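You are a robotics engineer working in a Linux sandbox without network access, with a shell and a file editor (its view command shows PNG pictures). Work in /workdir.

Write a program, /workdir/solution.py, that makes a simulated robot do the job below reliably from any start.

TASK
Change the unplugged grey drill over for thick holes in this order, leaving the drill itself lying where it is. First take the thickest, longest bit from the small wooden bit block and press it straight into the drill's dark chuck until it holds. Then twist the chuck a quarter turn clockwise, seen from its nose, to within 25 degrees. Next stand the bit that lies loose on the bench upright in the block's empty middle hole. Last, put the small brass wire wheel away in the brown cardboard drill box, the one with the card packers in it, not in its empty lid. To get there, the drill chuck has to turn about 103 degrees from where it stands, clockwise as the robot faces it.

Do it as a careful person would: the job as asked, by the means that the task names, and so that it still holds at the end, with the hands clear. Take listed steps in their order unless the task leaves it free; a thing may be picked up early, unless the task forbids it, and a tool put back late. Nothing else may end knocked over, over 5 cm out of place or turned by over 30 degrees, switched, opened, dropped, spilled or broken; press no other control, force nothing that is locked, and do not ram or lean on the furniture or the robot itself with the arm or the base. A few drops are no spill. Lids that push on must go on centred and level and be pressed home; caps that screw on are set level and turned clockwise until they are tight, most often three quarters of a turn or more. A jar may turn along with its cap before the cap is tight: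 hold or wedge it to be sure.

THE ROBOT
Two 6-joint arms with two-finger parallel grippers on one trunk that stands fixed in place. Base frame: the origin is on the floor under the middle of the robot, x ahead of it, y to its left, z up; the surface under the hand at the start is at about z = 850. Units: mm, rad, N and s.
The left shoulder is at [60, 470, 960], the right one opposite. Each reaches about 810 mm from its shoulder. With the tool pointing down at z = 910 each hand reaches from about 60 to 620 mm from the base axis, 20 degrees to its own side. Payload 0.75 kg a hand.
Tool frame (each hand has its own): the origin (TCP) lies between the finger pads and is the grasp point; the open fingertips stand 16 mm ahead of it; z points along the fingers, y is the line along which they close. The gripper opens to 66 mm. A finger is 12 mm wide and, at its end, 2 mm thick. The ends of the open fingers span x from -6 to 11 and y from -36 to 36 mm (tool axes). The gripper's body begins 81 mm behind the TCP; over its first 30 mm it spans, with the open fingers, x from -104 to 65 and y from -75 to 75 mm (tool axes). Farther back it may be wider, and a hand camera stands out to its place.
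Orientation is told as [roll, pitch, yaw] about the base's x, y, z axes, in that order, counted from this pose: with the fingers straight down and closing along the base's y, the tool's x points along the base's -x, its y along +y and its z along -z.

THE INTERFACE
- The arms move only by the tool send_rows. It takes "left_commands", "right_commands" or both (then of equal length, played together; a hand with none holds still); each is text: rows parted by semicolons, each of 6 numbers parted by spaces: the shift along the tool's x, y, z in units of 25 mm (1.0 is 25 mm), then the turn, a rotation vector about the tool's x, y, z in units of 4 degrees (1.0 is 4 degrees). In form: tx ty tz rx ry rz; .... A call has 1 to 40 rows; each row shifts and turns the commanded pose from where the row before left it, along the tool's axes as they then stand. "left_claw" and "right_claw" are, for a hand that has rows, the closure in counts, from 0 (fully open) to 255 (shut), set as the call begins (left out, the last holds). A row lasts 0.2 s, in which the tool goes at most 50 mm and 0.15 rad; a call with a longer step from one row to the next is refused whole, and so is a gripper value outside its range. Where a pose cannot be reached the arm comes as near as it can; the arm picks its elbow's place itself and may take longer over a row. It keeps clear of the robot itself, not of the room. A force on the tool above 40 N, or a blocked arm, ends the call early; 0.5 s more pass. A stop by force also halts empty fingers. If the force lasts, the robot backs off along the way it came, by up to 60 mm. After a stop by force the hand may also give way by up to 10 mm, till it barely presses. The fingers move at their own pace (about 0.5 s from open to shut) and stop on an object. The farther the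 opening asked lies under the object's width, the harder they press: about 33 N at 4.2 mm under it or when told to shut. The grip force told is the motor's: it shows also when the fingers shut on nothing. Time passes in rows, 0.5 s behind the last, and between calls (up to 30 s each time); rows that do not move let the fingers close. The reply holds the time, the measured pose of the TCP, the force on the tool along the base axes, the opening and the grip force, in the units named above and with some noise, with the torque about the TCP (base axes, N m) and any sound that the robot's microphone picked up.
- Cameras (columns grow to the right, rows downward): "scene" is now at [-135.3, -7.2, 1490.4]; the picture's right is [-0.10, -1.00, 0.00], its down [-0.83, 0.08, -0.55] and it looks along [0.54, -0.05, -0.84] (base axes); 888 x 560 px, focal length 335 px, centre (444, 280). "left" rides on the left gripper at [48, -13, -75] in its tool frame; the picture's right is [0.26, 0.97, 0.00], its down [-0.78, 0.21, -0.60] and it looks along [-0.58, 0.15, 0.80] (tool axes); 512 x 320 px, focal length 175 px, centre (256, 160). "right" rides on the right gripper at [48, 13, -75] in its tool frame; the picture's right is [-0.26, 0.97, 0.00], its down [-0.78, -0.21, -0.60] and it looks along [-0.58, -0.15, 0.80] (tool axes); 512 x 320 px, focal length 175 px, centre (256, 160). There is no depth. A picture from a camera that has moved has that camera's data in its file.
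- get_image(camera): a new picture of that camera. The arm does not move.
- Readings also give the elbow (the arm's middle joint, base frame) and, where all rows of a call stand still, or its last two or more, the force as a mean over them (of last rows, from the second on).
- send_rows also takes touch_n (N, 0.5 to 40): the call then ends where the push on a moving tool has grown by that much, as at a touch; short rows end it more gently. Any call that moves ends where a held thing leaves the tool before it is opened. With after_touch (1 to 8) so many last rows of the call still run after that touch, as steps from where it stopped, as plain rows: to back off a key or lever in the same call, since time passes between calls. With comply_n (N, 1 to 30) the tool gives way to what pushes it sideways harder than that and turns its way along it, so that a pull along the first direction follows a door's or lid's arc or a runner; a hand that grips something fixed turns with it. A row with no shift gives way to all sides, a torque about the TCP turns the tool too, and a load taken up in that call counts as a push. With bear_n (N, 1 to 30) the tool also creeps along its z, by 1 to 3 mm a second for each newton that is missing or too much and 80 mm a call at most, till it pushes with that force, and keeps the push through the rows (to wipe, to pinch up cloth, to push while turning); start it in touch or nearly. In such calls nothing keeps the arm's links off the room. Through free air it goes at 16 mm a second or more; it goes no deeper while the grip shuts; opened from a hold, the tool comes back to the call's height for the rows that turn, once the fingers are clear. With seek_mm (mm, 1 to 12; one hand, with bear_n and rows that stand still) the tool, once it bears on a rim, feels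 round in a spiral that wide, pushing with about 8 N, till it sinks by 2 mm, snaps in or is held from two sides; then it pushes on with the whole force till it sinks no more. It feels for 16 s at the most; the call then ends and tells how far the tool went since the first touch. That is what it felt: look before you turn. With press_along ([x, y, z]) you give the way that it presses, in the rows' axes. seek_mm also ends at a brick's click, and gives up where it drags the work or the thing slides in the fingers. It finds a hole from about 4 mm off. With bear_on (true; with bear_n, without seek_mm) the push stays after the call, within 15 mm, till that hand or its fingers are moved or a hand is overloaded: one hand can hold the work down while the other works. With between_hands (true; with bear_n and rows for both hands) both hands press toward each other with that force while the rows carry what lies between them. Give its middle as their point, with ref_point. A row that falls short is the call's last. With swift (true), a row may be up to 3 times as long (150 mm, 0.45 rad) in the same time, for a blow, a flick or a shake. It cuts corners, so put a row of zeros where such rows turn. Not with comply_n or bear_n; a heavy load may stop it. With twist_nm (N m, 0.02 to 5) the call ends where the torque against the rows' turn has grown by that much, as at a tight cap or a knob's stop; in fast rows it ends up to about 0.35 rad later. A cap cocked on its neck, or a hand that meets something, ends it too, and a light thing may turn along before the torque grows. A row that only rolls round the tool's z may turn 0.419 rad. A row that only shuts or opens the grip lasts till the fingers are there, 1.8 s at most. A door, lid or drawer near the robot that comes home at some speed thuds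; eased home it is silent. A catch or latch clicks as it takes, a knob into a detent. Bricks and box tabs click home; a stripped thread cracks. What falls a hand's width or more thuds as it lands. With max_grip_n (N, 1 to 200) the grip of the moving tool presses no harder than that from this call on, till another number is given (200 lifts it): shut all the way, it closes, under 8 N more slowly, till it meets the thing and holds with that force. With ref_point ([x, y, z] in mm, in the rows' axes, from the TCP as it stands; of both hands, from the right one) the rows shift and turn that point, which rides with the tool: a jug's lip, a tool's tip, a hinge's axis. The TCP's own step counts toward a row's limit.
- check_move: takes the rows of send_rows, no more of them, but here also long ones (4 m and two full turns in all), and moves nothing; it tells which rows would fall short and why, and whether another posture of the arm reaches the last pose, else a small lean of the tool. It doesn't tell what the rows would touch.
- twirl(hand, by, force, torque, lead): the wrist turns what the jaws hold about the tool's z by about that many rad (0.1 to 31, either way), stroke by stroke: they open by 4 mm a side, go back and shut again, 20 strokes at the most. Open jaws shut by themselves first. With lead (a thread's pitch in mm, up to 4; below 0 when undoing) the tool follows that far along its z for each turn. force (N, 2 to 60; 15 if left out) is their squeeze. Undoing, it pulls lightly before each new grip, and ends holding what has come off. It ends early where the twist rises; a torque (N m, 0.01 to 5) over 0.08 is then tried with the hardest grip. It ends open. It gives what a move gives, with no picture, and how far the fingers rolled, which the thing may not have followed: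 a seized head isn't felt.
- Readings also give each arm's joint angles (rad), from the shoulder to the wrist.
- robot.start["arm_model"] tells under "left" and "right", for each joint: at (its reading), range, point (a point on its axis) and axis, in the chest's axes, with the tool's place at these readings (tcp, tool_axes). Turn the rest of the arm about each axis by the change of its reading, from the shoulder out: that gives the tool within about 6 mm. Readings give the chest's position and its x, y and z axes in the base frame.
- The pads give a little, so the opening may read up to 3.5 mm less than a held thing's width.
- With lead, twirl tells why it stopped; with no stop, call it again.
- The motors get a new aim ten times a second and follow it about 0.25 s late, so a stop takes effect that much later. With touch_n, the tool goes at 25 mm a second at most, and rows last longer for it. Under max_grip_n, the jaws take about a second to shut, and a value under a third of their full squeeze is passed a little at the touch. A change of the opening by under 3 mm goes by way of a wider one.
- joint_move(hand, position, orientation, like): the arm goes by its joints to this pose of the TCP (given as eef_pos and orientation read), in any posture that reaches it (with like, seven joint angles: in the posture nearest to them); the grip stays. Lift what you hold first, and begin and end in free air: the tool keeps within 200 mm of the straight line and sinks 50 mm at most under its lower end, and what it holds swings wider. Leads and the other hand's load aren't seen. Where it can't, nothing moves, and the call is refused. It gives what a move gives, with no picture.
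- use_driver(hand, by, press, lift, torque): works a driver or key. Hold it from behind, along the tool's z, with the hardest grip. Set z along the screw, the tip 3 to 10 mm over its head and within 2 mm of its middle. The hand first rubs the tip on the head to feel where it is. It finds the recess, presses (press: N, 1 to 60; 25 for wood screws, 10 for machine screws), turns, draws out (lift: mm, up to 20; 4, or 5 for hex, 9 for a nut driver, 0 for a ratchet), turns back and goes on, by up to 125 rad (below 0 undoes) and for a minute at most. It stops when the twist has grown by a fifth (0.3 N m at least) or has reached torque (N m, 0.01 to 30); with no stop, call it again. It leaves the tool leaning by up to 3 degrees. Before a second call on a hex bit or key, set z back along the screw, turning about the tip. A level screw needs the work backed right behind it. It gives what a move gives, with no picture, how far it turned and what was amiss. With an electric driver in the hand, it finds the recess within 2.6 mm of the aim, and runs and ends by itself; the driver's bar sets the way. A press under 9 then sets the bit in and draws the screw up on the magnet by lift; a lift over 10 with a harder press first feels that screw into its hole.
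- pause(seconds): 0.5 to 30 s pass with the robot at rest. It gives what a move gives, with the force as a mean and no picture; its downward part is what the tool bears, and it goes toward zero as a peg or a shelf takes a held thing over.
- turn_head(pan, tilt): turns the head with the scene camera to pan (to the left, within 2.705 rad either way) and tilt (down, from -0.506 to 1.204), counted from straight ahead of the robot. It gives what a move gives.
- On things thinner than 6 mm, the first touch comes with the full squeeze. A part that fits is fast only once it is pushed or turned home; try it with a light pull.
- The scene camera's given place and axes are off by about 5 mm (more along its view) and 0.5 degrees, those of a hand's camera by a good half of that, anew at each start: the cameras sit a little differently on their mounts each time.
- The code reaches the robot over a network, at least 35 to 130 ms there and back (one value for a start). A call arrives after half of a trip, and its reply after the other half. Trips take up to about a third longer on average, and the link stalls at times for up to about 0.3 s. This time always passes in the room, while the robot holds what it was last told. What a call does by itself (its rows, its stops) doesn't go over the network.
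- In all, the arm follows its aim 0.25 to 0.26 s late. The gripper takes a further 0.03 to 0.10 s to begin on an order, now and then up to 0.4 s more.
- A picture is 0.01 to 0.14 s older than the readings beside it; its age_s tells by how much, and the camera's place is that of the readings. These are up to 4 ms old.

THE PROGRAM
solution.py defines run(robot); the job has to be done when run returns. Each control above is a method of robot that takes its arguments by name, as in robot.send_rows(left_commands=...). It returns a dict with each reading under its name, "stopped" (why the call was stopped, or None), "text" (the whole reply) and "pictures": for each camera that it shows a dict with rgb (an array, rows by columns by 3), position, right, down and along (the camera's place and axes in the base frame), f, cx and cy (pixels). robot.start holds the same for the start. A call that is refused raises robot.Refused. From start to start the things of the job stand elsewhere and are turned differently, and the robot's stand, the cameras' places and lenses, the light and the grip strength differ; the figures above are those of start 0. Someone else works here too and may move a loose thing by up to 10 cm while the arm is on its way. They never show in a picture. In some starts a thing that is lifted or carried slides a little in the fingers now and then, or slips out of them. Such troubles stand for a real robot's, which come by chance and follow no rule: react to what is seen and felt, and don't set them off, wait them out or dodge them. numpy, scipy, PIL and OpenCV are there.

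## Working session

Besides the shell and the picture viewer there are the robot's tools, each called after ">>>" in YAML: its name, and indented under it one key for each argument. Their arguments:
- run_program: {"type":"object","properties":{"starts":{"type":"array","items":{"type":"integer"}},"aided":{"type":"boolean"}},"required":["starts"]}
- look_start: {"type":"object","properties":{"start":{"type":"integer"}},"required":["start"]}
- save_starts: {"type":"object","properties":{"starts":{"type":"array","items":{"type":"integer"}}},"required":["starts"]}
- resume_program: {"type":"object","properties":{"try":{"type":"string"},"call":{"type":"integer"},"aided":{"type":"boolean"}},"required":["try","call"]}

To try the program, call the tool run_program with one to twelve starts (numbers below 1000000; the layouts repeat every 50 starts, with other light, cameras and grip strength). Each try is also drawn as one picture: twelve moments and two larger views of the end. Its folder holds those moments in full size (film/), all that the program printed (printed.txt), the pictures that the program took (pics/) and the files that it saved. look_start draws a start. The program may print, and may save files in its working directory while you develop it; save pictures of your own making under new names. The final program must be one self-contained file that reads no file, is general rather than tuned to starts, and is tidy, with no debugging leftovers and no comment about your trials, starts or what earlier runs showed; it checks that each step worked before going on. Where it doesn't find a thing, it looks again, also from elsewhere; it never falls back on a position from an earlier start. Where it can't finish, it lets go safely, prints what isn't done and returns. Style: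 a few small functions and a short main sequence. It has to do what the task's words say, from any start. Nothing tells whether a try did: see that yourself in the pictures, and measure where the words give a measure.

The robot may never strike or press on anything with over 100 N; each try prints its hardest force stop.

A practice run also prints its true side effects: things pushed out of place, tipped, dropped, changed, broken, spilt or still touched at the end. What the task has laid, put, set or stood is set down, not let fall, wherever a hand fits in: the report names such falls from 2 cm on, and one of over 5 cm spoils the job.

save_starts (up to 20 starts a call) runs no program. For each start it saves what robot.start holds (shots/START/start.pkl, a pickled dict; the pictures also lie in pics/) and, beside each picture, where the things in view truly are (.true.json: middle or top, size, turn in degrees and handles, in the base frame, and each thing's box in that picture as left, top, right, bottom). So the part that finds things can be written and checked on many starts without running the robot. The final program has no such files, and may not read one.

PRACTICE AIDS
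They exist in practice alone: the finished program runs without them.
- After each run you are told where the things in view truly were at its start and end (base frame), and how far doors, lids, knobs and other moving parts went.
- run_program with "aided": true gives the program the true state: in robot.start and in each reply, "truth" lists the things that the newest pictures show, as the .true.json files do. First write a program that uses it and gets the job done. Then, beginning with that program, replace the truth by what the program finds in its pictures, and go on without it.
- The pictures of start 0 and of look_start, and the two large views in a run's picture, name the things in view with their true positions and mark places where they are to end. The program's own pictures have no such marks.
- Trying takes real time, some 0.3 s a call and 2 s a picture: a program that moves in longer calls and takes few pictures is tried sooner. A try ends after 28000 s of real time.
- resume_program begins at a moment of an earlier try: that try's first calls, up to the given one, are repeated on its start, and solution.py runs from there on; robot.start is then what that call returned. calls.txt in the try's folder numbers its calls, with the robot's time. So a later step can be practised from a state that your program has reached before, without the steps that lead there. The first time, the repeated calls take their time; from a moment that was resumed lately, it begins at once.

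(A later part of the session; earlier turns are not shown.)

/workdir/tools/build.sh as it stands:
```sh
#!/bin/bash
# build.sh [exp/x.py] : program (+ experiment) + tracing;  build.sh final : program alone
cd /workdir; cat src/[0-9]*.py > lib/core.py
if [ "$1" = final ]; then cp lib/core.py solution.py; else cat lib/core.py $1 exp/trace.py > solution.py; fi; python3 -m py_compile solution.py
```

```bash
cd /workdir; cat src/50_job.py; cat exp/e10.py exp/trace.py; cat tools/s.sh tools/o.sh
```

```text
# --------------------------------------------------------------------- job

PADS = np.array([2.7, 0, 4])  # the middle of the finger pads
FINGERTIPS = np.array([0.8, 0, 13])
HOLE_DEPTH, CHUCK_DEPTH = 22, 13
RUN_UP = 18  # the loose bit comes down this far beside its hole, so as to brush aside a cord that lies over it
TWIST = 90 * DEG
SEATS = {THICK_BIT: (DRILL, ahead(np.eye(4), CHUCK_DEPTH)), LOOSE_BIT: (BLOCK, ahead(REVERSED, HOLE_DEPTH))}


def bit_hold(point, slant, reach):
    """A bit through this point of the tool, its shank slanted from the fingers toward the camera."""
    shank = turn(Y, slant * DEG) @ Z
    return pose(axes_from(shank, -Z), point + reach * shank)


def take(room, arm, part, views, holds, width):
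    """Picks up a part by the best of these holds, each a cost and the part's pose in the tool frame."""
    opening, options = width + 16, []
    for cost, hold in holds:
        goal = room.places[part] @ inv(hold)
        options.append((cost, arm, [ahead(goal, -APPROACH), ahead(goal, -20), goal, shifted(goal, 40 * Z)], hold))
    _, way, hold = room.choose(options, opening, but=part)
    arm.grip(opening)
    room.travel(arm, way[0])
    if not room.confirm(part, [*views, room.look(arm)], (0.5, 0.5, 0.5, 0.01, 0.01, 0), FAINT):
        raise Trouble(f"the {part.name} is no longer where it was")
    goal = room.places[part] @ inv(hold)
    arm.move(ahead(goal, -6))
    arm.settle(goal, FINGERTIPS, 0.7, 6)
    if not width - 4 < arm.grip(0) < width:
        raise Trouble(f"the fingers missed the {part.name}")
    arm.held, arm.hold = part, pose(axes_from(hold[:3, 2], -Z), hold[:3, 3])
    del room.places[part]
    arm.move(shifted(arm.tool(), 40 * Z), 5)


def set_down(room, arm, spots, holder=None):
    """Lays down what the hand holds at the best of these spots, on the bench or in a holder."""
    part, opening, options = arm.held, min(arm.width + 18, 66), []
    points = np.concatenate(arm.hand(opening)[:2] + arm.load())
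    for spot, yaw, pitch, (_, axes, _) in product(spots, range(0, 360, 15), (0, 20, -20), part.rests[-2:]):
        goal = pose(turn(Z, yaw * DEG) @ turn(Y, pitch * DEG) @ axes, spot) @ inv(arm.hold)
        goal[2, 3] += spot[2] - apply(goal, points)[:, 2].min()
        tools = [shifted(goal, 100 * Z), shifted(goal, 50 * Z), goal, ahead(goal, -APPROACH)]
        options.append((abs(pitch - 5) / 10 + room.chance.random(), arm, tools))
    _, (above, _, goal, _) = room.choose(options, opening)
    room.travel(arm, above)
    if holder and not room.confirm(holder, [room.scene(), room.look(arm)], least=FAINT):
        raise Trouble(f"the {holder.name} is no longer where it was")
    arm.move(shifted(goal, 6 * Z))
    arm.settle(goal, PADS, 1, 3)
    if norm(arm.gap(goal, PADS)) > 18:
        raise Trouble(f"something is in the way of the {part.name}")
    room.places[part] = goal @ arm.hold
    arm.grip(opening)
    arm.withdraw()


def take_lying_bit(room, part):
    views = room.locate(part, room.right, 170, least=STARK)
    room.places[part] = right_way_round(part, room.places[part], views)
    holds = [(slant / 8, bit_hold(FINGERTIPS, slant, reach)) for slant, reach in ((50, 56), (50, 50), (60, 50), (70, 45))]
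    take(room, room.right, part, views, holds, 2 * part.radius)


def standing(bit, block, x, views):
    """How clearly a bit is seen to stand in the hole at this x of the block, and its pose."""
    place = fit(bit, ahead(block @ shifted(REVERSED, x * X), HOLE_DEPTH), views, (0.3, 0.3, 0.3, 0.02, 0.02, 0))
    return clearness(bit, place, views), place


def take_thick_bit(room):
    """Takes the thick bit from the block, at the other end from the thin one, or else from the bench."""
    views = room.locate(BLOCK, room.right, 230, 3)
    room.places[BLOCK] = max(room.places[BLOCK], ahead(room.places[BLOCK], 0, np.pi), key=lambda block:
                             standing(THICK_BIT, block, 42, views)[0] + standing(THIN_BIT, block, -42, views)[0])
    score, place = standing(THICK_BIT, room.places[BLOCK], 42, views)
    if score < FAINT:
        return take_lying_bit(room, THICK_BIT)
    room.places[THICK_BIT] = place
    room.map_cord()
    holds = [(cost, ahead(bit_hold(PADS, 50, reach), 0, spin * DEG))
             for reach, cost in ((55, 0), (70, 2), (85, 4)) for spin in range(0, 360, 10)]
    take(room, room.right, THICK_BIT, views, holds, 8)


def take_wheel(room, views):
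    """Takes the wheel by its shank if that points up, else by its rim, slanted so that it can be laid down."""
    spins = np.arange(0, 360, 20) * DEG
    if room.places[WHEEL][2, 2] < -0.5:
        holds = [(slant / 20, ahead(bit_hold(PADS, slant, 24), 0, spin)) for slant in (15, 35) for spin in spins]
        return take(room, room.left, WHEEL, views, holds, 6)
    holds = [(cost, pose(turn(Y, slant * DEG), PADS) @ ahead(REVERSED, 0, spin))
             for slant, cost in ((-60, 2), (-42, 0), (45, 0), (60, 2)) for spin in spins]
    take(room, room.left, WHEEL, views, holds, 50)


def in_box(room, part):
    return part in room.places and all(np.abs((inv(room.places[BOX]) @ room.places[part])[:2, 3]) < (100, 120))


def gauge(room, count):
    """Measures with both hands' cameras just how the bit sits in the right hand."""
    arm = room.right
    arm.relax()
    views, shank = [room.look(arm)], arm.tool() @ arm.hold
    axis, point = shank[:3, 2], shank[:3, 3]
    sight = axes_from(axis, views[0].place - point)[:, 0]
    views += room.inspect(room.left, point, 145, count, 2 * [sight, -sight] + 3 * [axis, -axis], (25, 40, 55))
    riding = [view.riding(arm) for view in views]
    for spread in (5, 2, 8, 0.04, 0.1, 0), (1, 1, 2, 0.02, 0.02, 0):
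        arm.hold = fit(arm.held, arm.hold, riding, spread)
    if clearness(arm.held, arm.hold, riding) < CLEAR:
        raise Trouble(f"the {arm.held.name} is not to be made out in the hand")


def check_seated(room, part):
    """Makes sure by sight that a bit sits at full depth in its holder."""
    holder, seat = SEATS[part]
    room.places[part] = room.places[holder] @ seat
    for _ in range(3):
        views = room.inspect(room.right, apply(room.places[part], -28 * Z), 190)
        if not room.confirm(holder, views):
            del room.places[part]
            views = room.locate(holder, room.right, 230)
        room.places[part] = room.places[holder] @ seat
        if room.confirm(part, views, (0.5, 0.5, 2, 0.025, 0.025, 0), FAINT):
            return
    room.seated.remove(part)
    raise Trouble(f"the {part.name} does not sit in the {holder.name}")


def at_mouth(arm, mouth, spin, depth, forward=4, lean=0, aside=0):
    """The tool pose for a bit that leans to the x side of a hole's mouth, by the leading point of its end."""
    leading = mouth @ pose(turn(Y, -lean * DEG), (forward, aside, depth))
    return leading @ pose(turn(Z, spin), -arm.held.radius * X) @ inv(arm.hold)


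def sight_mouth(room, slide=0):
    """Measures chuck and bit with both hands' cameras, and tells where the bit's end is in the chuck's axes."""
    arm = room.right
    views = [room.look(arm), room.look(room.left)]
    if not room.confirm(DRILL, views, (1.5, 4, 4, 0.02, 0.01, 0)):
        raise Trouble("the drill is no longer where it was")
    room.places[DRILL] = fit(NOSE, room.places[DRILL], views)
    arm.hold = fit(arm.held, arm.hold, [view.riding(arm) for view in views], (2, 1, slide, 0.015, 0.04, 0))
    return apply(inv(room.places[DRILL]) @ arm.tool(), arm.tip)


def find_mouth(room, roll):
    """Sets the edge of the leaning bit lightly into the chuck's mouth and draws it up till its end slips in."""
    arm, aside = room.right, 0
    for _ in range(6):
        sight_mouth(room, slide=4)
        chuck = room.places[DRILL]
        arm.move(at_mouth(arm, chuck, roll, -4, 2.5, 9, aside), 4)
        arm.settle(at_mouth(arm, chuck, roll, -1.5, 2.5, 9, aside), arm.tip, 0.5, 8)
        for forward, sway in (2.5, 0), (4, 0), (5.5, 1), (5.5, -1), (4.5, 0):
            arm.press(at_mouth(arm, chuck, roll, 3, forward, 9, aside + sway), arm.tip, forward / 6 * chuck[:3, 2])
        _, miss, depth = sight_mouth(room)
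        if depth > 2.2:
            return depth
        aside = np.clip(aside - miss / 2, -1.5, 1.5)
        arm.move(shifted(arm.tool(), -8 * chuck[:3, 2]), 2)
    raise Trouble("the thick bit does not find the chuck's mouth")


def press_home(room, roll, depth):
    """Straightens the bit and presses it in, ever harder till it snaps, unless the drill gives way."""
    arm, start = room.right, room.places[DRILL]
    lean, force = 9, 1
    while "snap" not in room.sounds:
        chuck, lean = room.places[DRILL], max(lean - 3, 0)
        if force > 20 or not 1.5 < depth < CHUCK_DEPTH + 5 or (inv(start) @ chuck)[2, 3] > 6:
            raise Trouble("the thick bit does not go home in the chuck")
        arm.press(at_mouth(arm, chuck, roll, depth + 2, lean=lean), arm.tip, force * chuck[:3, 2])
        before, depth = depth, sight_mouth(room)[2]
        force += 1 if depth < before + 0.7 and not lean else 0.2


def is_fast(room):
    """Tells whether the bit stays in the chuck at a light pull."""
    arm = room.right
    arm.draw_out(10)
    room.locate(DRILL, room.left, 240)
    return norm(apply(inv(room.places[DRILL]) @ arm.tool(), arm.tip) - CHUCK_DEPTH * Z) < 5.5


def insert_thick_bit(room):
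    """Brings the bit in the right hand home in the chuck and lets go."""
    arm = room.right
    room.locate(DRILL, room.left, 240)
    if room.home is None:
        room.home = room.places[DRILL]
    room.park(room.left)
    stops = (-20, 6, 9), (3, 5, 9), (CHUCK_DEPTH,)
    _, way, roll = room.choose([((roll - 0.5) ** 2, arm, [at_mouth(arm, room.places[DRILL], roll, *stop) for stop in stops], roll)
                                for roll in np.arange(0, 50, 5) * DEG])
    room.travel(arm, way[0])
    gauge(room, 1)
    room.sounds = ""
    try:
        press_home(room, roll, find_mouth(room, roll))
    except Trouble:
        if "snap" not in room.sounds and not is_fast(room):
            raise
    room.seated.add(THICK_BIT)
    arm.grip(28)
    room.park(room.left)
    arm.withdraw()


def chuck_grip(drill, roll, lean, camera):
    """The fingers across the chuck, rolled clockwise from above, the camera behind (1) or before it (-1)."""
    axes = turn(Z, roll * DEG) @ turn(Y, lean * DEG) @ axes_from(-X, camera * Z)
    return drill @ pose(axes, 28 * Z - axes @ (PADS + 3 * Z))


def plan_stroke(room):
    """The grip on the chuck and the angle of the longest handy stroke toward the whole twist."""
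    rest, options = (TWIST - room.twisted) / DEG, []
    for strokes, first, lean, camera in product(range(1, max(round(rest / 25), 1) + 1), range(-40, 30, 5), (5, 18, 30), (1, -1)):
        last = first + rest / strokes
        if last < 60:
            grips = [chuck_grip(room.places[DRILL], roll, lean, camera) for roll in np.linspace(first, last, 3)]
            tools = [ahead(grips[0], -APPROACH), *grips, ahead(grips[-1], -APPROACH)]
            options.append((2 * strokes + abs(first + last) / 100, room.right, tools, (first, lean, camera), (last - first) * DEG))
    return room.choose(options, 46)[2:]


def twist_stroke(room):
    arm = room.right
    grip, angle = plan_stroke(room)
    arm.grip(46)
    room.travel(arm, ahead(chuck_grip(room.places[DRILL], *grip), -APPROACH))
    if not room.confirm(DRILL, [room.look(arm)], (0.3, 3, 3, 0.03, 0.003, 0)):
        return check_seated(room, THICK_BIT)
    drill = room.places[DRILL]
    arm.move(ahead(chuck_grip(drill, *grip), -3))
    arm.settle(chuck_grip(drill, *grip), PADS, 1.2, 4)
    if not 28 < arm.grip(0, 8) < 37:
        raise Trouble("the fingers missed the chuck")
    start = arm.tool()
    arc = np.array([about(drill[:3, 3], turn(drill[:3, 2], part)) @ start for part in span(0, angle, 0.05)[1:]])
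    try:
        arm.follow(arm.joints(arc))
    finally:
        room.twisted += rotvec(arm.tool() @ inv(start)) @ drill[:3, 2]
    arm.grip(46)
    arm.withdraw()


def footprint(drill):
    """The drill's middle and heading on the bench."""
    return pose(axes_from(Z, drill[:3, 2]), apply(drill, 135 * Z) * (1, 1, 0))


def body_grip(drill, roll, lean, camera):
    return ahead(chuck_grip(ahead(drill, 40), roll, lean, camera), 3)


def slide_drill(room, goal):
    """Takes the drill by the front of its body and slides it along the bench to this footprint."""
    arm, options = room.right, []
    for grip in product(range(-20, 30, 5), (5, 18, 30, 42), (1, -1)):
        tool = body_grip(room.places[DRILL], *grip)
        if arm.slack(arm.joints(goal @ inv(footprint(room.places[DRILL])) @ tool)) > 0:
            options.append((abs(grip[0]) / 10 + grip[1] / 30, arm, [ahead(tool, -APPROACH), tool], grip))
    _, (above, _), grip = room.choose(options, 66)
    arm.grip(66)
    room.travel(arm, above)
    if not room.confirm(DRILL, [room.look(arm)], (0.3, 3, 3, 0.03, 0.003, 0)):
        return
    tool = body_grip(room.places[DRILL], *grip)
    arm.move(ahead(tool, -25))
    arm.settle(ahead(tool, -22), PADS, 1, 4)
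    arm.move(tool, 4)
    if not 56 < arm.grip(0) < 65:
        raise Trouble("the fingers missed the drill")
    arm.move(goal @ inv(footprint(room.places[DRILL])) @ arm.tool(), 5)
    arm.relax()
    arm.grip(66)
    arm.withdraw()


def keep_drill_in_place(room):
    """Slides the drill back if it has crept away on its cord. The hand overshoots, as the drill trails it."""
    for _ in range(2):
        now, home = footprint(room.places[DRILL]), footprint(room.home)
        shift, spin = (home - now)[:3, 3], rotvec(home @ inv(now))
        astray = max(norm(shift), 85 * norm(spin))
        if astray > 30:
            slide_drill(room, pose(turn(spin, 15 / astray) @ home[:3, :3], home[:3, 3] + 15 / astray * shift))
            room.places[DRILL] = room.home
            check_seated(room, THICK_BIT)


def check_hold(arm, view):
    """Raises if the view shows that the bit has slid since it was gauged."""
    riding = view.riding(arm)
    now = fit(arm.held, arm.hold, [riding], (0.5, 1, 4, 0.015, 0.01, 0))
    if norm(riding.project(now[:3, 3]) - riding.project(arm.tip)) > 3.5:
        raise Trouble(f"the {arm.held.name} has slid in the fingers")


def find_hole(room, corner, spin):
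    """Dips the edge of the leaning bit into the middle hole and draws it to a corner; tells where the mouth is."""
    arm = room.right
    for aside in 0, 1.2, -1.2:
        mouth = ahead(REVERSED, 0, corner) @ pose(np.eye(3), aside * Y)
        arm.move(shifted(arm.tool(), 6 * Z))
        arm.move(at_mouth(arm, room.places[BLOCK] @ mouth, spin, -9, RUN_UP, 20))
        arm.settle(at_mouth(arm, room.places[BLOCK] @ mouth, spin, -6, RUN_UP, 20), arm.tip, 1.5, 4)
        view = room.look(arm)
        check_hold(arm, view)
        if not room.confirm(BLOCK, [view], (1.5, 1.5, 0.1, 0.001, 0.001, 0.02)):
            raise Trouble("the block is no longer where it was")
        mouth = room.places[BLOCK] @ mouth
        arm.settle(at_mouth(arm, mouth, spin, -5, 5, 20), arm.tip, 1.5, 2)
        arm.settle(at_mouth(arm, mouth, spin, -2, 1.5, 20), arm.tip, 0.6, 10)
        for depth, forward in (1.8, 1.5), (2.2, 3), (2.6, 5), (3, 6.5), (4.5, 6.5):
            arm.settle(at_mouth(arm, mouth, spin, depth, forward, 20), arm.tip, 0.8, 2)
        if arm.gap(at_mouth(arm, mouth, spin, 3, 6.5, 20), arm.tip)[2] > 0:
            return mouth
    raise Trouble("the loose bit does not find the hole")


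def ways_into_hole(room):
    """The bit should lean to a corner of the hole, away from the cord, and the way that the fingers hold it stiffly."""
    arm, cord = room.right, cKDTree(room.cord)
    for corner, spin in product(np.arange(0, 360, 15) * DEG, repeat=2):
        mouth = ahead(room.places[BLOCK] @ REVERSED, 0, corner)
        tools = [at_mouth(arm, mouth, spin, *stop) for stop in ((-35, RUN_UP, 20), (4, 6, 20), (HOLE_DEPTH - 3, 6.5))]
        leeway = cord.query(apply(mouth, span((RUN_UP, 0, -10), (RUN_UP, 0, -40), 5)))[0].min()
        cost = 5 * np.cos(2 * corner) ** 2 + 20 * np.exp(-leeway / 5) + 6 * abs(np.cos(spin))
        yield cost, arm, [*tools, ahead(tools[-1], -APPROACH)], corner, spin


def insert_loose_bit(room):
    """Brings the bit in the right hand to the bottom of the middle hole and lets go."""
    arm = room.right
    shown = [(z / 50, arm, [ahead(pose(LYING, (room.front + x, y, BENCH + z)), 0, 30 * DEG) @ inv(arm.hold)])
             for x, y, z in product((120, 160), (-200, -140, -80), (50, 90, 130))]
    room.travel(arm, room.choose(shown)[1][0])
    gauge(room, 2)
    room.park(room.left)
    room.locate(BLOCK, arm, 230)
    _, tools, corner, spin = room.choose(ways_into_hole(room), 20)
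    room.travel(arm, tools[0])
    mouth = find_hole(room, corner, spin)
    for depth in 9, HOLE_DEPTH - 3:
        goal = at_mouth(arm, mouth, spin, depth, 6.5)
        arm.move(goal, 6)
        arm.settle(goal, arm.tip, 2, 3)
        if arm.gap(goal, arm.tip)[2] < -4:
            raise Trouble("the loose bit does not sink into the hole")
    room.seated.add(LOOSE_BIT)
    arm.grip(20)
    arm.withdraw()


DEAF=()
def main(rec):
    from rec import layout
    k=layout(rec);print("layout",k)
    if k in DEAF: Rig.sounds=property(lambda s:"",lambda s,v:None)
    real_run(rec)
real_run=run
LIMIT=4000


# ======================= dev tracing (not part of the program) =======================
import sys;sys.path.insert(0,'/workdir/lib')
import devtrace
run=devtrace.install(globals())
#!/bin/bash
# s.sh RUNNO : one-screen summary of each start
for d in /workdir/runs/$1_*; do r=$(basename $d); echo "== $r"; /workdir/tools/o.sh $r | grep -E "Trying|DONE|done|END|heard|stopped|layout|Error|IS_FAST" | sed -e 's/DONE \([a-z_]*\) .*/\1/' -e 's/^Trying[^:]*: /! /' | tr '\n' ';' | cut -c1-900; echo; done
#!/bin/bash
# o.sh RUN [from to] : compact trace
sed -e 's/np.float64//g' -e 's/^\[ *\([0-9]*\) *\([0-9]*\) cpu *[0-9]* v[0-9]*\]/\1/' -e 's/  */ /g' -e 's/\[ /[/g' -e 's/ \]/]/g' -e 's/\( 99\)\{4,\}/ ../' /workdir/runs/$1/out.txt | awk -v a=${2:-0} -v b=${3:-9999} '{if($1+0>0)n=$1+0; if(n>=a&&n<=b)print}' | cut -c1-150
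```

```bash
cd /workdir; tools/build.sh exp/e10.py; timeout 500 python3 tools/mock.py 025_start28 2>&1 | tail -5; tail -15 /tmp/mock/out.txt | cut -c1-160
```

```text
[ 225   286 cpu  43 v75] fit#49 drill box [614.8 215.6 925.1] d [ 0.  0. -0.] c 0.72 [0.72 0.72] err [-984.1 -444.  -700. ]
[ 231   292 cpu  43 v77] fit#50 wire wheel [403.6 149.4 891.9] d [-0. -0.  0.] c 0.82 [0.82 0.82] err [-560.4 -444.6 -673.5]
[ 231   292 cpu  43 v77] choose take left clear [31 28 41 51 30 99 56 99] q [-0.48  0.43  1.7  -1.01  0.8   1.64]
[ 235   296 cpu  43 v78] fit#51 wire wheel [403.6 149.4 891.9] d [-0. -0.  0.] c 0.82 [0.82 0.82 0.82] err [-560.4 -444.6 -673.5]
[ 237   298 cpu  43 v78] settle left 1 [ 0.1 -0.   0.1] 
[ 238   300 cpu  43 v78] grip left 47
[ 239   302 cpu  44 v78] choose set_down left clear [14 13 30 30 27 19 99 99  4] q [-0.46  0.76  1.    0.09  1.09  2.53]
[ 243   308 cpu  44 v80] fit#52 drill box [614.8 215.6 925.1] d [ 0.  0. -0.] c 0.72 [0.72 0.72] err [-984.1 -444.  -700. ]
[ 245   311 cpu  44 v80] settle left 1 [ 0.  -0.1 -0. ] drill [ 444 -284  865] -132.0 0
[ 247   315 cpu  44 v80] let go left drill [374 -73 877] 12.8  electric [485 -79 892] -21.0 9 twisted 90.0
[ 253   321 cpu  44 v82] fit#53 drill box [614.8 215.6 925.1] d [ 0.  0. -0.] c 0.72 [0.72 0.72] err [-984.1 -444.  -700. ]
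[ 259   332 cpu  45 v84] fit#54 wire wheel [584.5 243.6 877.6] d [ 0.  0. -0.] c 0.72 [0.72 0.72] err [-755.6 -350.4 -667.8]
[ 259   332 cpu  45 v84] DONE box_wheel thick [ 416 -315  911] -132.0 0 drill [374 -73 877] 12.8  medium [ 316 -280  853] -90.0 90 drill [ 444 -284  865] -132.0
The job is done.
[ 263   337 cpu  45 v86] END real 38 s rss 362
```

>>> run_program:
  starts: [57,72,66,98,81,54]
  aided: true

```text
start 57: the program ran to its end; ended at 555 s after 348 calls; force stops 0; side effects: none; picture: runs/038_start57/film.png
truly, at the start (base frame, mm): drill chuck nose middle [355.0, 34.0, 874.0], turned 92.0 degrees; drill chuck middle [374.0, 27.0, 877.0], turned to 12.8 degrees (shut 0.0, open 360.0); medium drill bit middle [316.0, -180.0, 853.0], turned -90.0 degrees; bit block slot top [480.0, -162.0, 857.0], turned 66.0 degrees; wire wheel middle [446.0, 237.0, 874.0], turned 163.0 degrees; cardboard drill box top [619.0, 310.0, 853.0], turned -85.0 degrees; thick drill bit middle [497.0, -124.0, 911.0], turned 66.0 degrees; thin drill bit middle [463.0, -200.0, 899.0], turned 66.0 degrees; electric drill middle [485.0, 21.0, 892.0], turned -21.0 degrees; drill bit block middle [480.0, -162.0, 865.0], turned 66.0 degrees; drill trigger middle [518.0, 22.0, 896.0], slid to -0.0 (shut 0.0, open 7.0); grey drill cord middle [547.0, 20.0, 911.0]; drill plug middle [567.0, -114.0, 872.0], turned -102.0 degrees
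truly, at the end (base frame, mm): drill chuck nose middle [357.0, 38.0, 874.0], turned -112.0 degrees; drill chuck middle [377.0, 31.0, 876.0], turned to -72.5 degrees (shut 0.0, open 360.0); medium drill bit middle [478.0, -165.0, 905.0], turned 30.0 degrees; bit block slot top [479.0, -165.0, 857.0], turned 66.0 degrees; wire wheel middle [591.0, 292.0, 868.0], turned -143.0 degrees; cardboard drill box top [619.0, 310.0, 853.0], turned -85.0 degrees; cartridge fuse middle [384.0, -520.0, 857.0], turned -80.0 degrees; cartridge fuse middle [384.0, -595.0, 857.0], turned -105.0 degrees; gate battery middle [495.0, -640.0, 897.0], turned -87.0 degrees; thin drill bit middle [461.0, -204.0, 899.0], turned 66.0 degrees; wood chip middle [543.0, -395.0, 852.0], turned -120.0 degrees; inner bench outlet switch middle [625.0, -595.0, 1033.0], turned to 0.0 degrees (shut 0.0, open 48.0); cardboard box lid middle [598.0, 565.0, 926.0], turned -85.0 degrees; drill bit block middle [479.0, -165.0, 865.0], turned 66.0 degrees; timber batten middle [300.0, 820.0, 870.0], turned -88.0 degrees; cardboard drill box middle [619.0, 310.0, 887.0], turned -85.0 degrees
truly, parts that move: drill chuck turns from 0 (shut) to 360 (open) degrees: 12.8 at the start, -72.5 to 15.3 on the way, -72.5 at the end; drill trigger slides from 0 (shut) to 7 (open) mm: -0 at the start, -0 to -0 on the way, -0 at the end; inner bench outlet switch turns from 0 (shut) to 48 (open) degrees: 0 at the start, 0 to 0 on the way, 0 at the end; blue charger black clamp lever turns from 0 (shut) to 28 (open) degrees: -0 at the start, -0 to -0 on the way, -0 at the end; start key slides from 0 (shut) to 2 (open) mm: -0 at the start, -0 to -0 on the way, -0 at the end; outer bench outlet switch turns from 0 (shut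) to 48 (open) degrees: 0 at the start, 0 to 0 on the way, 0 at the end; charge rate knob turns from 0 (shut) to 120 (open) degrees: 60 at the start, 60 to 60 on the way, 60 at the end; multimeter dial turns from 0 (shut) to 180 (open) degrees: 0 at the start, 0 to 0 on the way, 0 at the end

start 72: the program ran to its end; ended at 734 s after 532 calls; force stops 0; side effects: bit tipped; drill was pushed out of place; drill cord was pushed out of place; picture: runs/038_start72/film.png
truly, at the start (base frame, mm): drill chuck nose middle [355.0, -16.0, 874.0], turned 92.0 degrees; drill chuck middle [374.0, -23.0, 877.0], turned to 12.8 degrees (shut 0.0, open 360.0); medium drill bit middle [316.0, -230.0, 853.0], turned -90.0 degrees; bit block slot top [456.0, -192.0, 857.0], turned -17.0 degrees; wire wheel middle [304.0, 179.0, 874.0], turned -119.0 degrees; cardboard drill box top [619.0, 260.0, 853.0], turned -85.0 degrees; thin drill bit middle [416.0, -180.0, 899.0], turned -17.0 degrees; thick drill bit middle [496.0, -204.0, 911.0], turned -17.0 degrees; drill bit block middle [456.0, -192.0, 865.0], turned -17.0 degrees; electric drill middle [485.0, -29.0, 892.0], turned -21.0 degrees; drill trigger middle [518.0, -28.0, 896.0], slid to -0.0 (shut 0.0, open 7.0); drill plug middle [567.0, -164.0, 872.0], turned -102.0 degrees; grey drill cord middle [547.0, -30.0, 911.0]; wood chip middle [543.0, -445.0, 852.0], turned -120.0 degrees; cardboard drill box middle [619.0, 260.0, 887.0], turned -85.0 degrees
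truly, at the end (base frame, mm): drill chuck nose middle [381.0, 29.0, 875.0], turned -69.0 degrees; drill chuck middle [400.0, 36.0, 877.0], turned to -106.6 degrees (shut 0.0, open 360.0); medium drill bit middle [316.0, -230.0, 853.0], turned -90.0 degrees; wire wheel middle [304.0, 179.0, 874.0], turned -119.0 degrees; cardboard drill box top [607.0, 317.0, 853.0], turned -95.0 degrees; cartridge fuse middle [384.0, -570.0, 857.0], turned -80.0 degrees; cartridge fuse middle [384.0, -645.0, 857.0], turned -105.0 degrees; thin drill bit middle [414.0, -180.0, 899.0], turned -17.0 degrees; wood chip middle [543.0, -445.0, 852.0], turned -120.0 degrees; timber batten middle [300.0, 770.0, 870.0], turned -88.0 degrees; gate battery middle [495.0, -690.0, 897.0], turned -87.0 degrees; thick drill bit middle [284.0, -132.0, 854.0], turned 105.0 degrees; drill bit block middle [454.0, -192.0, 865.0], turned -17.0 degrees; cardboard box lid middle [594.0, 533.0, 935.0], turned -88.0 degrees; inner bench outlet switch middle [625.0, -645.0, 1033.0], turned to 0.0 degrees (shut 0.0, open 48.0); cardboard drill box middle [607.0, 317.0, 887.0], turned -95.0 degrees
truly, parts that move: drill chuck turns from 0 (shut) to 360 (open) degrees: 12.8 at the start, -106.6 to 34.1 on the way, -106.6 at the end; drill trigger slides from 0 (shut) to 7 (open) mm: -0 at the start, -0 to 5.2 on the way, -0 at the end; inner bench outlet switch turns from 0 (shut) to 48 (open) degrees: 0 at the start, 0 to 0 on the way, 0 at the end; blue charger black clamp lever turns from 0 (shut) to 28 (open) degrees: -0 at the start, -0 to -0 on the way, -0 at the end; start key slides from 0 (shut) to 2 (open) mm: -0 at the start, -0 to -0 on the way, -0 at the end; multimeter dial turns from 0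 (shut) to 180 (open) degrees: 0 at the start, 0 to 0 on the way, 0 at the end

start 66: the program ran to its end; ended at 508 s after 333 calls; force stops 0; side effects: none; picture: runs/038_start66/film.png
truly, at the start (base frame, mm): drill chuck nose middle [352.0, 26.0, 875.0], turned 95.0 degrees; drill chuck middle [371.0, 20.0, 877.0], turned to 12.9 degrees (shut 0.0, open 360.0); medium drill bit middle [316.0, -180.0, 853.0], turned -90.0 degrees; bit block slot top [462.0, -95.0, 857.0], turned -178.0 degrees; wire wheel middle [256.0, 264.0, 874.0], turned 15.0 degrees; cardboard drill box top [619.0, 310.0, 853.0], turned -85.0 degrees; thick drill bit middle [420.0, -97.0, 911.0], turned -179.0 degrees; drill bit block middle [462.0, -95.0, 865.0], turned -178.0 degrees; thin drill bit middle [503.0, -94.0, 899.0], turned -154.0 degrees; electric drill middle [482.0, 22.0, 892.0], turned -17.0 degrees; drill trigger middle [515.0, 25.0, 896.0], slid to -0.0 (shut 0.0, open 7.0); grey drill cord middle [545.0, 25.0, 911.0]; drill plug middle [584.0, -109.0, 872.0], turned -96.0 degrees; cardboard drill box middle [619.0, 310.0, 887.0], turned -85.0 degrees
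truly, at the end (base frame, mm): drill chuck nose middle [356.0, 35.0, 875.0], turned -109.0 degrees; drill chuck middle [376.0, 29.0, 877.0], turned to -72.5 degrees (shut 0.0, open 360.0); medium drill bit middle [457.0, -97.0, 905.0], turned 24.0 degrees; bit block slot top [457.0, -96.0, 857.0], turned -179.0 degrees; wire wheel middle [559.0, 337.0, 868.0], turned 109.0 degrees; cardboard drill box top [619.0, 310.0, 853.0], turned -85.0 degrees; cartridge fuse middle [384.0, -520.0, 857.0], turned -80.0 degrees; cartridge fuse middle [384.0, -595.0, 857.0], turned -105.0 degrees; gate battery middle [495.0, -640.0, 897.0], turned -87.0 degrees; wood chip middle [543.0, -395.0, 852.0], turned -120.0 degrees; inner bench outlet switch middle [625.0, -595.0, 1033.0], turned to 0.0 degrees (shut 0.0, open 48.0); cardboard box lid middle [598.0, 565.0, 926.0], turned -85.0 degrees; timber batten middle [300.0, 820.0, 870.0], turned -88.0 degrees; cardboard drill box middle [619.0, 310.0, 887.0], turned -85.0 degrees
truly, parts that move: drill chuck turns from 0 (shut) to 360 (open) degrees: 12.9 at the start, -72.5 to 14.5 on the way, -72.5 at the end; drill trigger slides from 0 (shut) to 7 (open) mm: -0 at the start, -0 to 1.9 on the way, -0 at the end; inner bench outlet switch turns from 0 (shut) to 48 (open) degrees: 0 at the start, 0 to 0 on the way, 0 at the end; blue charger black clamp lever turns from 0 (shut) to 28 (open) degrees: -0 at the start, -0 to -0 on the way, -0 at the end; multimeter dial turns from 0 (shut) to 180 (open) degrees: 0 at the start, 0 to 0 on the way, 0 at the end; start key slides from 0 (shut) to 2 (open) mm: -0 at the start, -0 to -0 on the way, -0 at the end; outer bench outlet switch turns from 0 (shut) to 48 (open) degrees: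 0 at the start, 0 to 0 on the way, 0 at the end; charge rate knob turns from 0 (shut) to 120 (open) degrees: 60 at the start, 60 to 60 on the way, 60 at the end

start 98: the program ran to its end; ended at 794 s after 523 calls; force stops 0; side effects: none; picture: runs/038_start98/film.png
truly, at the start (base frame, mm): drill chuck nose middle [417.0, -20.0, 883.0], turned 90.0 degrees; drill chuck middle [437.0, -20.0, 883.0], turned to 1.2 degrees (shut 0.0, open 360.0); medium drill bit middle [366.0, -230.0, 853.0], turned -90.0 degrees; bit block slot top [477.0, -156.0, 857.0], turned -105.0 degrees; wire wheel middle [299.0, 96.0, 874.0], turned 144.0 degrees; cardboard drill box top [669.0, 260.0, 853.0], turned -85.0 degrees; thick drill bit middle [466.0, -197.0, 911.0], turned -105.0 degrees; thin drill bit middle [488.0, -115.0, 899.0], turned -105.0 degrees; drill bit block middle [477.0, -156.0, 865.0], turned -105.0 degrees; electric drill middle [544.0, 14.0, 877.0], turned 0.0 degrees; drill trigger middle [575.0, 26.0, 874.0], slid to -0.0 (shut 0.0, open 7.0); grey drill cord middle [590.0, -215.0, 897.0]; drill plug middle [634.0, -150.0, 871.0], turned -90.0 degrees
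truly, at the end (base frame, mm): drill chuck nose middle [417.0, -15.0, 884.0], turned -92.0 degrees; drill chuck middle [438.0, -15.0, 884.0], turned to -85.1 degrees (shut 0.0, open 360.0); medium drill bit middle [478.0, -164.0, 905.0], turned 8.0 degrees; bit block slot top [478.0, -164.0, 857.0], turned -105.0 degrees; wire wheel middle [639.0, 299.0, 868.0], turned -31.0 degrees; cardboard drill box top [669.0, 260.0, 853.0], turned -85.0 degrees; cartridge fuse middle [434.0, -570.0, 857.0], turned -80.0 degrees; cartridge fuse middle [434.0, -645.0, 857.0], turned -105.0 degrees; timber batten middle [350.0, 770.0, 870.0], turned -88.0 degrees; wood chip middle [593.0, -445.0, 852.0], turned -120.0 degrees; drill bit block middle [478.0, -164.0, 865.0], turned -105.0 degrees; gate battery middle [545.0, -690.0, 897.0], turned -87.0 degrees; thin drill bit middle [488.0, -123.0, 899.0], turned -114.0 degrees; cardboard box lid middle [648.0, 515.0, 926.0], turned -85.0 degrees; grey drill cord middle [586.0, -216.0, 890.0]
truly, parts that move: drill chuck turns from 0 (shut) to 360 (open) degrees: 1.2 at the start, -85.1 to 7.6 on the way, -85.1 at the end; drill trigger slides from 0 (shut) to 7 (open) mm: -0 at the start, -0 to -0 on the way, -0 at the end; inner bench outlet switch turns from 0 (shut) to 48 (open) degrees: 0 at the start, 0 to 0 on the way, 0 at the end; blue charger black clamp lever turns from 0 (shut) to 28 (open) degrees: -0 at the start, -0 to -0 on the way, -0 at the end; start key slides from 0 (shut) to 2 (open) mm: -0 at the start, -0 to -0 on the way, -0 at the end; multimeter dial turns from 0 (shut) to 180 (open) degrees: 0 at the start, 0 to 0 on the way, 0 at the end; charge rate knob turns from 0 (shut) to 120 (open) degrees: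 60 at the start, 60 to 60 on the way, 60 at the end

start 81: the program ran to its end; ended at 512 s after 304 calls; force stops 0; side effects: none; picture: runs/038_start81/film.png
truly, at the start (base frame, mm): drill chuck nose middle [367.0, -20.0, 883.0], turned 90.0 degrees; drill chuck middle [388.0, -20.0, 883.0], turned to 1.0 degrees (shut 0.0, open 360.0); medium drill bit middle [316.0, -230.0, 853.0], turned -90.0 degrees; bit block slot top [456.0, -274.0, 857.0], turned -30.0 degrees; wire wheel middle [329.0, 267.0, 874.0], turned -82.0 degrees; cardboard drill box top [619.0, 260.0, 853.0], turned -85.0 degrees; thin drill bit middle [420.0, -253.0, 899.0], turned -30.0 degrees; thick drill bit middle [492.0, -295.0, 911.0], turned -30.0 degrees; grey drill cord middle [543.0, -139.0, 916.0]; drill bit block middle [456.0, -274.0, 865.0], turned -30.0 degrees; electric drill middle [494.0, 14.0, 877.0], turned 0.0 degrees; drill trigger middle [525.0, 26.0, 874.0], slid to -0.0 (shut 0.0, open 7.0); drill plug middle [584.0, -150.0, 871.0], turned -90.0 degrees; wood chip middle [543.0, -445.0, 852.0], turned -120.0 degrees
truly, at the end (base frame, mm): drill chuck nose middle [368.0, -17.0, 884.0], turned -92.0 degrees; drill chuck middle [388.0, -17.0, 884.0], turned to -103.6 degrees (shut 0.0, open 360.0); medium drill bit middle [457.0, -273.0, 905.0], turned 57.0 degrees; wire wheel middle [608.0, 261.0, 868.0], turned -148.0 degrees; cardboard drill box top [619.0, 260.0, 853.0], turned -85.0 degrees; cartridge fuse middle [384.0, -570.0, 857.0], turned -80.0 degrees; thin drill bit middle [421.0, -253.0, 899.0], turned -29.0 degrees; cartridge fuse middle [384.0, -645.0, 857.0], turned -105.0 degrees; drill bit block middle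 [457.0, -273.0, 865.0], turned -29.0 degrees; wood chip middle [543.0, -445.0, 852.0], turned -120.0 degrees; timber batten middle [300.0, 770.0, 870.0], turned -88.0 degrees; gate battery middle [495.0, -690.0, 897.0], turned -87.0 degrees; cardboard box lid middle [598.0, 515.0, 926.0], turned -85.0 degrees; inner bench outlet switch middle [625.0, -645.0, 1033.0], turned to 0.0 degrees (shut 0.0, open 48.0); marked pine block middle [490.0, 750.0, 867.0], turned -86.0 degrees
truly, parts that move: drill chuck turns from 0 (shut) to 360 (open) degrees: 1 at the start, -103.6 to 1.1 on the way, -103.6 at the end; drill trigger slides from 0 (shut) to 7 (open) mm: -0 at the start, -0 to -0 on the way, -0 at the end; inner bench outlet switch turns from 0 (shut) to 48 (open) degrees: 0 at the start, 0 to 0 on the way, 0 at the end; blue charger black clamp lever turns from 0 (shut) to 28 (open) degrees: -0 at the start, -0 to -0 on the way, -0 at the end; multimeter dial turns from 0 (shut) to 180 (open) degrees: 0 at the start, 0 to 0 on the way, 0 at the end; charge rate knob turns from 0 (shut) to 120 (open) degrees: 60 at the start, 60 to 60 on the way, 60 at the end

start 54: the program ran to its end; ended at 637 s after 397 calls; force stops 0; side effects: none; picture: runs/038_start54/film.png
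truly, at the start (base frame, mm): drill chuck nose middle [417.0, -20.0, 883.0], turned 90.0 degrees; drill chuck middle [437.0, -21.0, 883.0], turned to 1.1 degrees (shut 0.0, open 360.0); medium drill bit middle [366.0, -230.0, 853.0], turned -90.0 degrees; bit block slot top [519.0, -146.0, 857.0], turned 27.0 degrees; wire wheel middle [395.0, 93.0, 874.0], turned 5.0 degrees; cardboard drill box top [669.0, 260.0, 853.0], turned -85.0 degrees; thin drill bit middle [482.0, -165.0, 899.0], turned 27.0 degrees; thick drill bit middle [556.0, -127.0, 911.0], turned 27.0 degrees; electric drill middle [544.0, 13.0, 877.0], turned 0.0 degrees; drill bit block middle [519.0, -146.0, 865.0], turned 27.0 degrees; drill trigger middle [575.0, 26.0, 874.0], slid to -0.0 (shut 0.0, open 7.0); grey drill cord middle [586.0, -212.0, 894.0]
truly, at the end (base frame, mm): drill chuck nose middle [418.0, -14.0, 884.0], turned -92.0 degrees; drill chuck middle [438.0, -15.0, 884.0], turned to -97.0 degrees (shut 0.0, open 360.0); medium drill bit middle [518.0, -144.0, 905.0], turned 50.0 degrees; bit block slot top [518.0, -145.0, 857.0], turned 28.0 degrees; wire wheel middle [637.0, 293.0, 868.0], turned -85.0 degrees; cardboard drill box top [669.0, 260.0, 853.0], turned -85.0 degrees; cartridge fuse middle [434.0, -570.0, 857.0], turned -80.0 degrees; cartridge fuse middle [434.0, -645.0, 857.0], turned -105.0 degrees; timber batten middle [350.0, 770.0, 870.0], turned -88.0 degrees; thin drill bit middle [481.0, -165.0, 899.0], turned 28.0 degrees; wood chip middle [593.0, -445.0, 852.0], turned -120.0 degrees; gate battery middle [545.0, -690.0, 897.0], turned -87.0 degrees; cardboard box lid middle [648.0, 515.0, 926.0], turned -85.0 degrees
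truly, parts that move: drill chuck turns from 0 (shut) to 360 (open) degrees: 1.1 at the start, -97 to 1.1 on the way, -97 at the end; drill trigger slides from 0 (shut) to 7 (open) mm: -0 at the start, -0 to -0 on the way, -0 at the end; inner bench outlet switch turns from 0 (shut) to 48 (open) degrees: 0 at the start, 0 to 0 on the way, 0 at the end; blue charger black clamp lever turns from 0 (shut) to 28 (open) degrees: -0 at the start, -0 to -0 on the way, -0 at the end; multimeter dial turns from 0 (shut) to 180 (open) degrees: 0 at the start, 0 to 0 on the way, 0 at the end; start key slides from 0 (shut) to 2 (open) mm: -0 at the start, -0 to -0 on the way, -0 at the end; charge rate knob turns from 0 (shut) to 120 (open) degrees: 60 at the start, 60 to 60 on the way, 60 at the end
```

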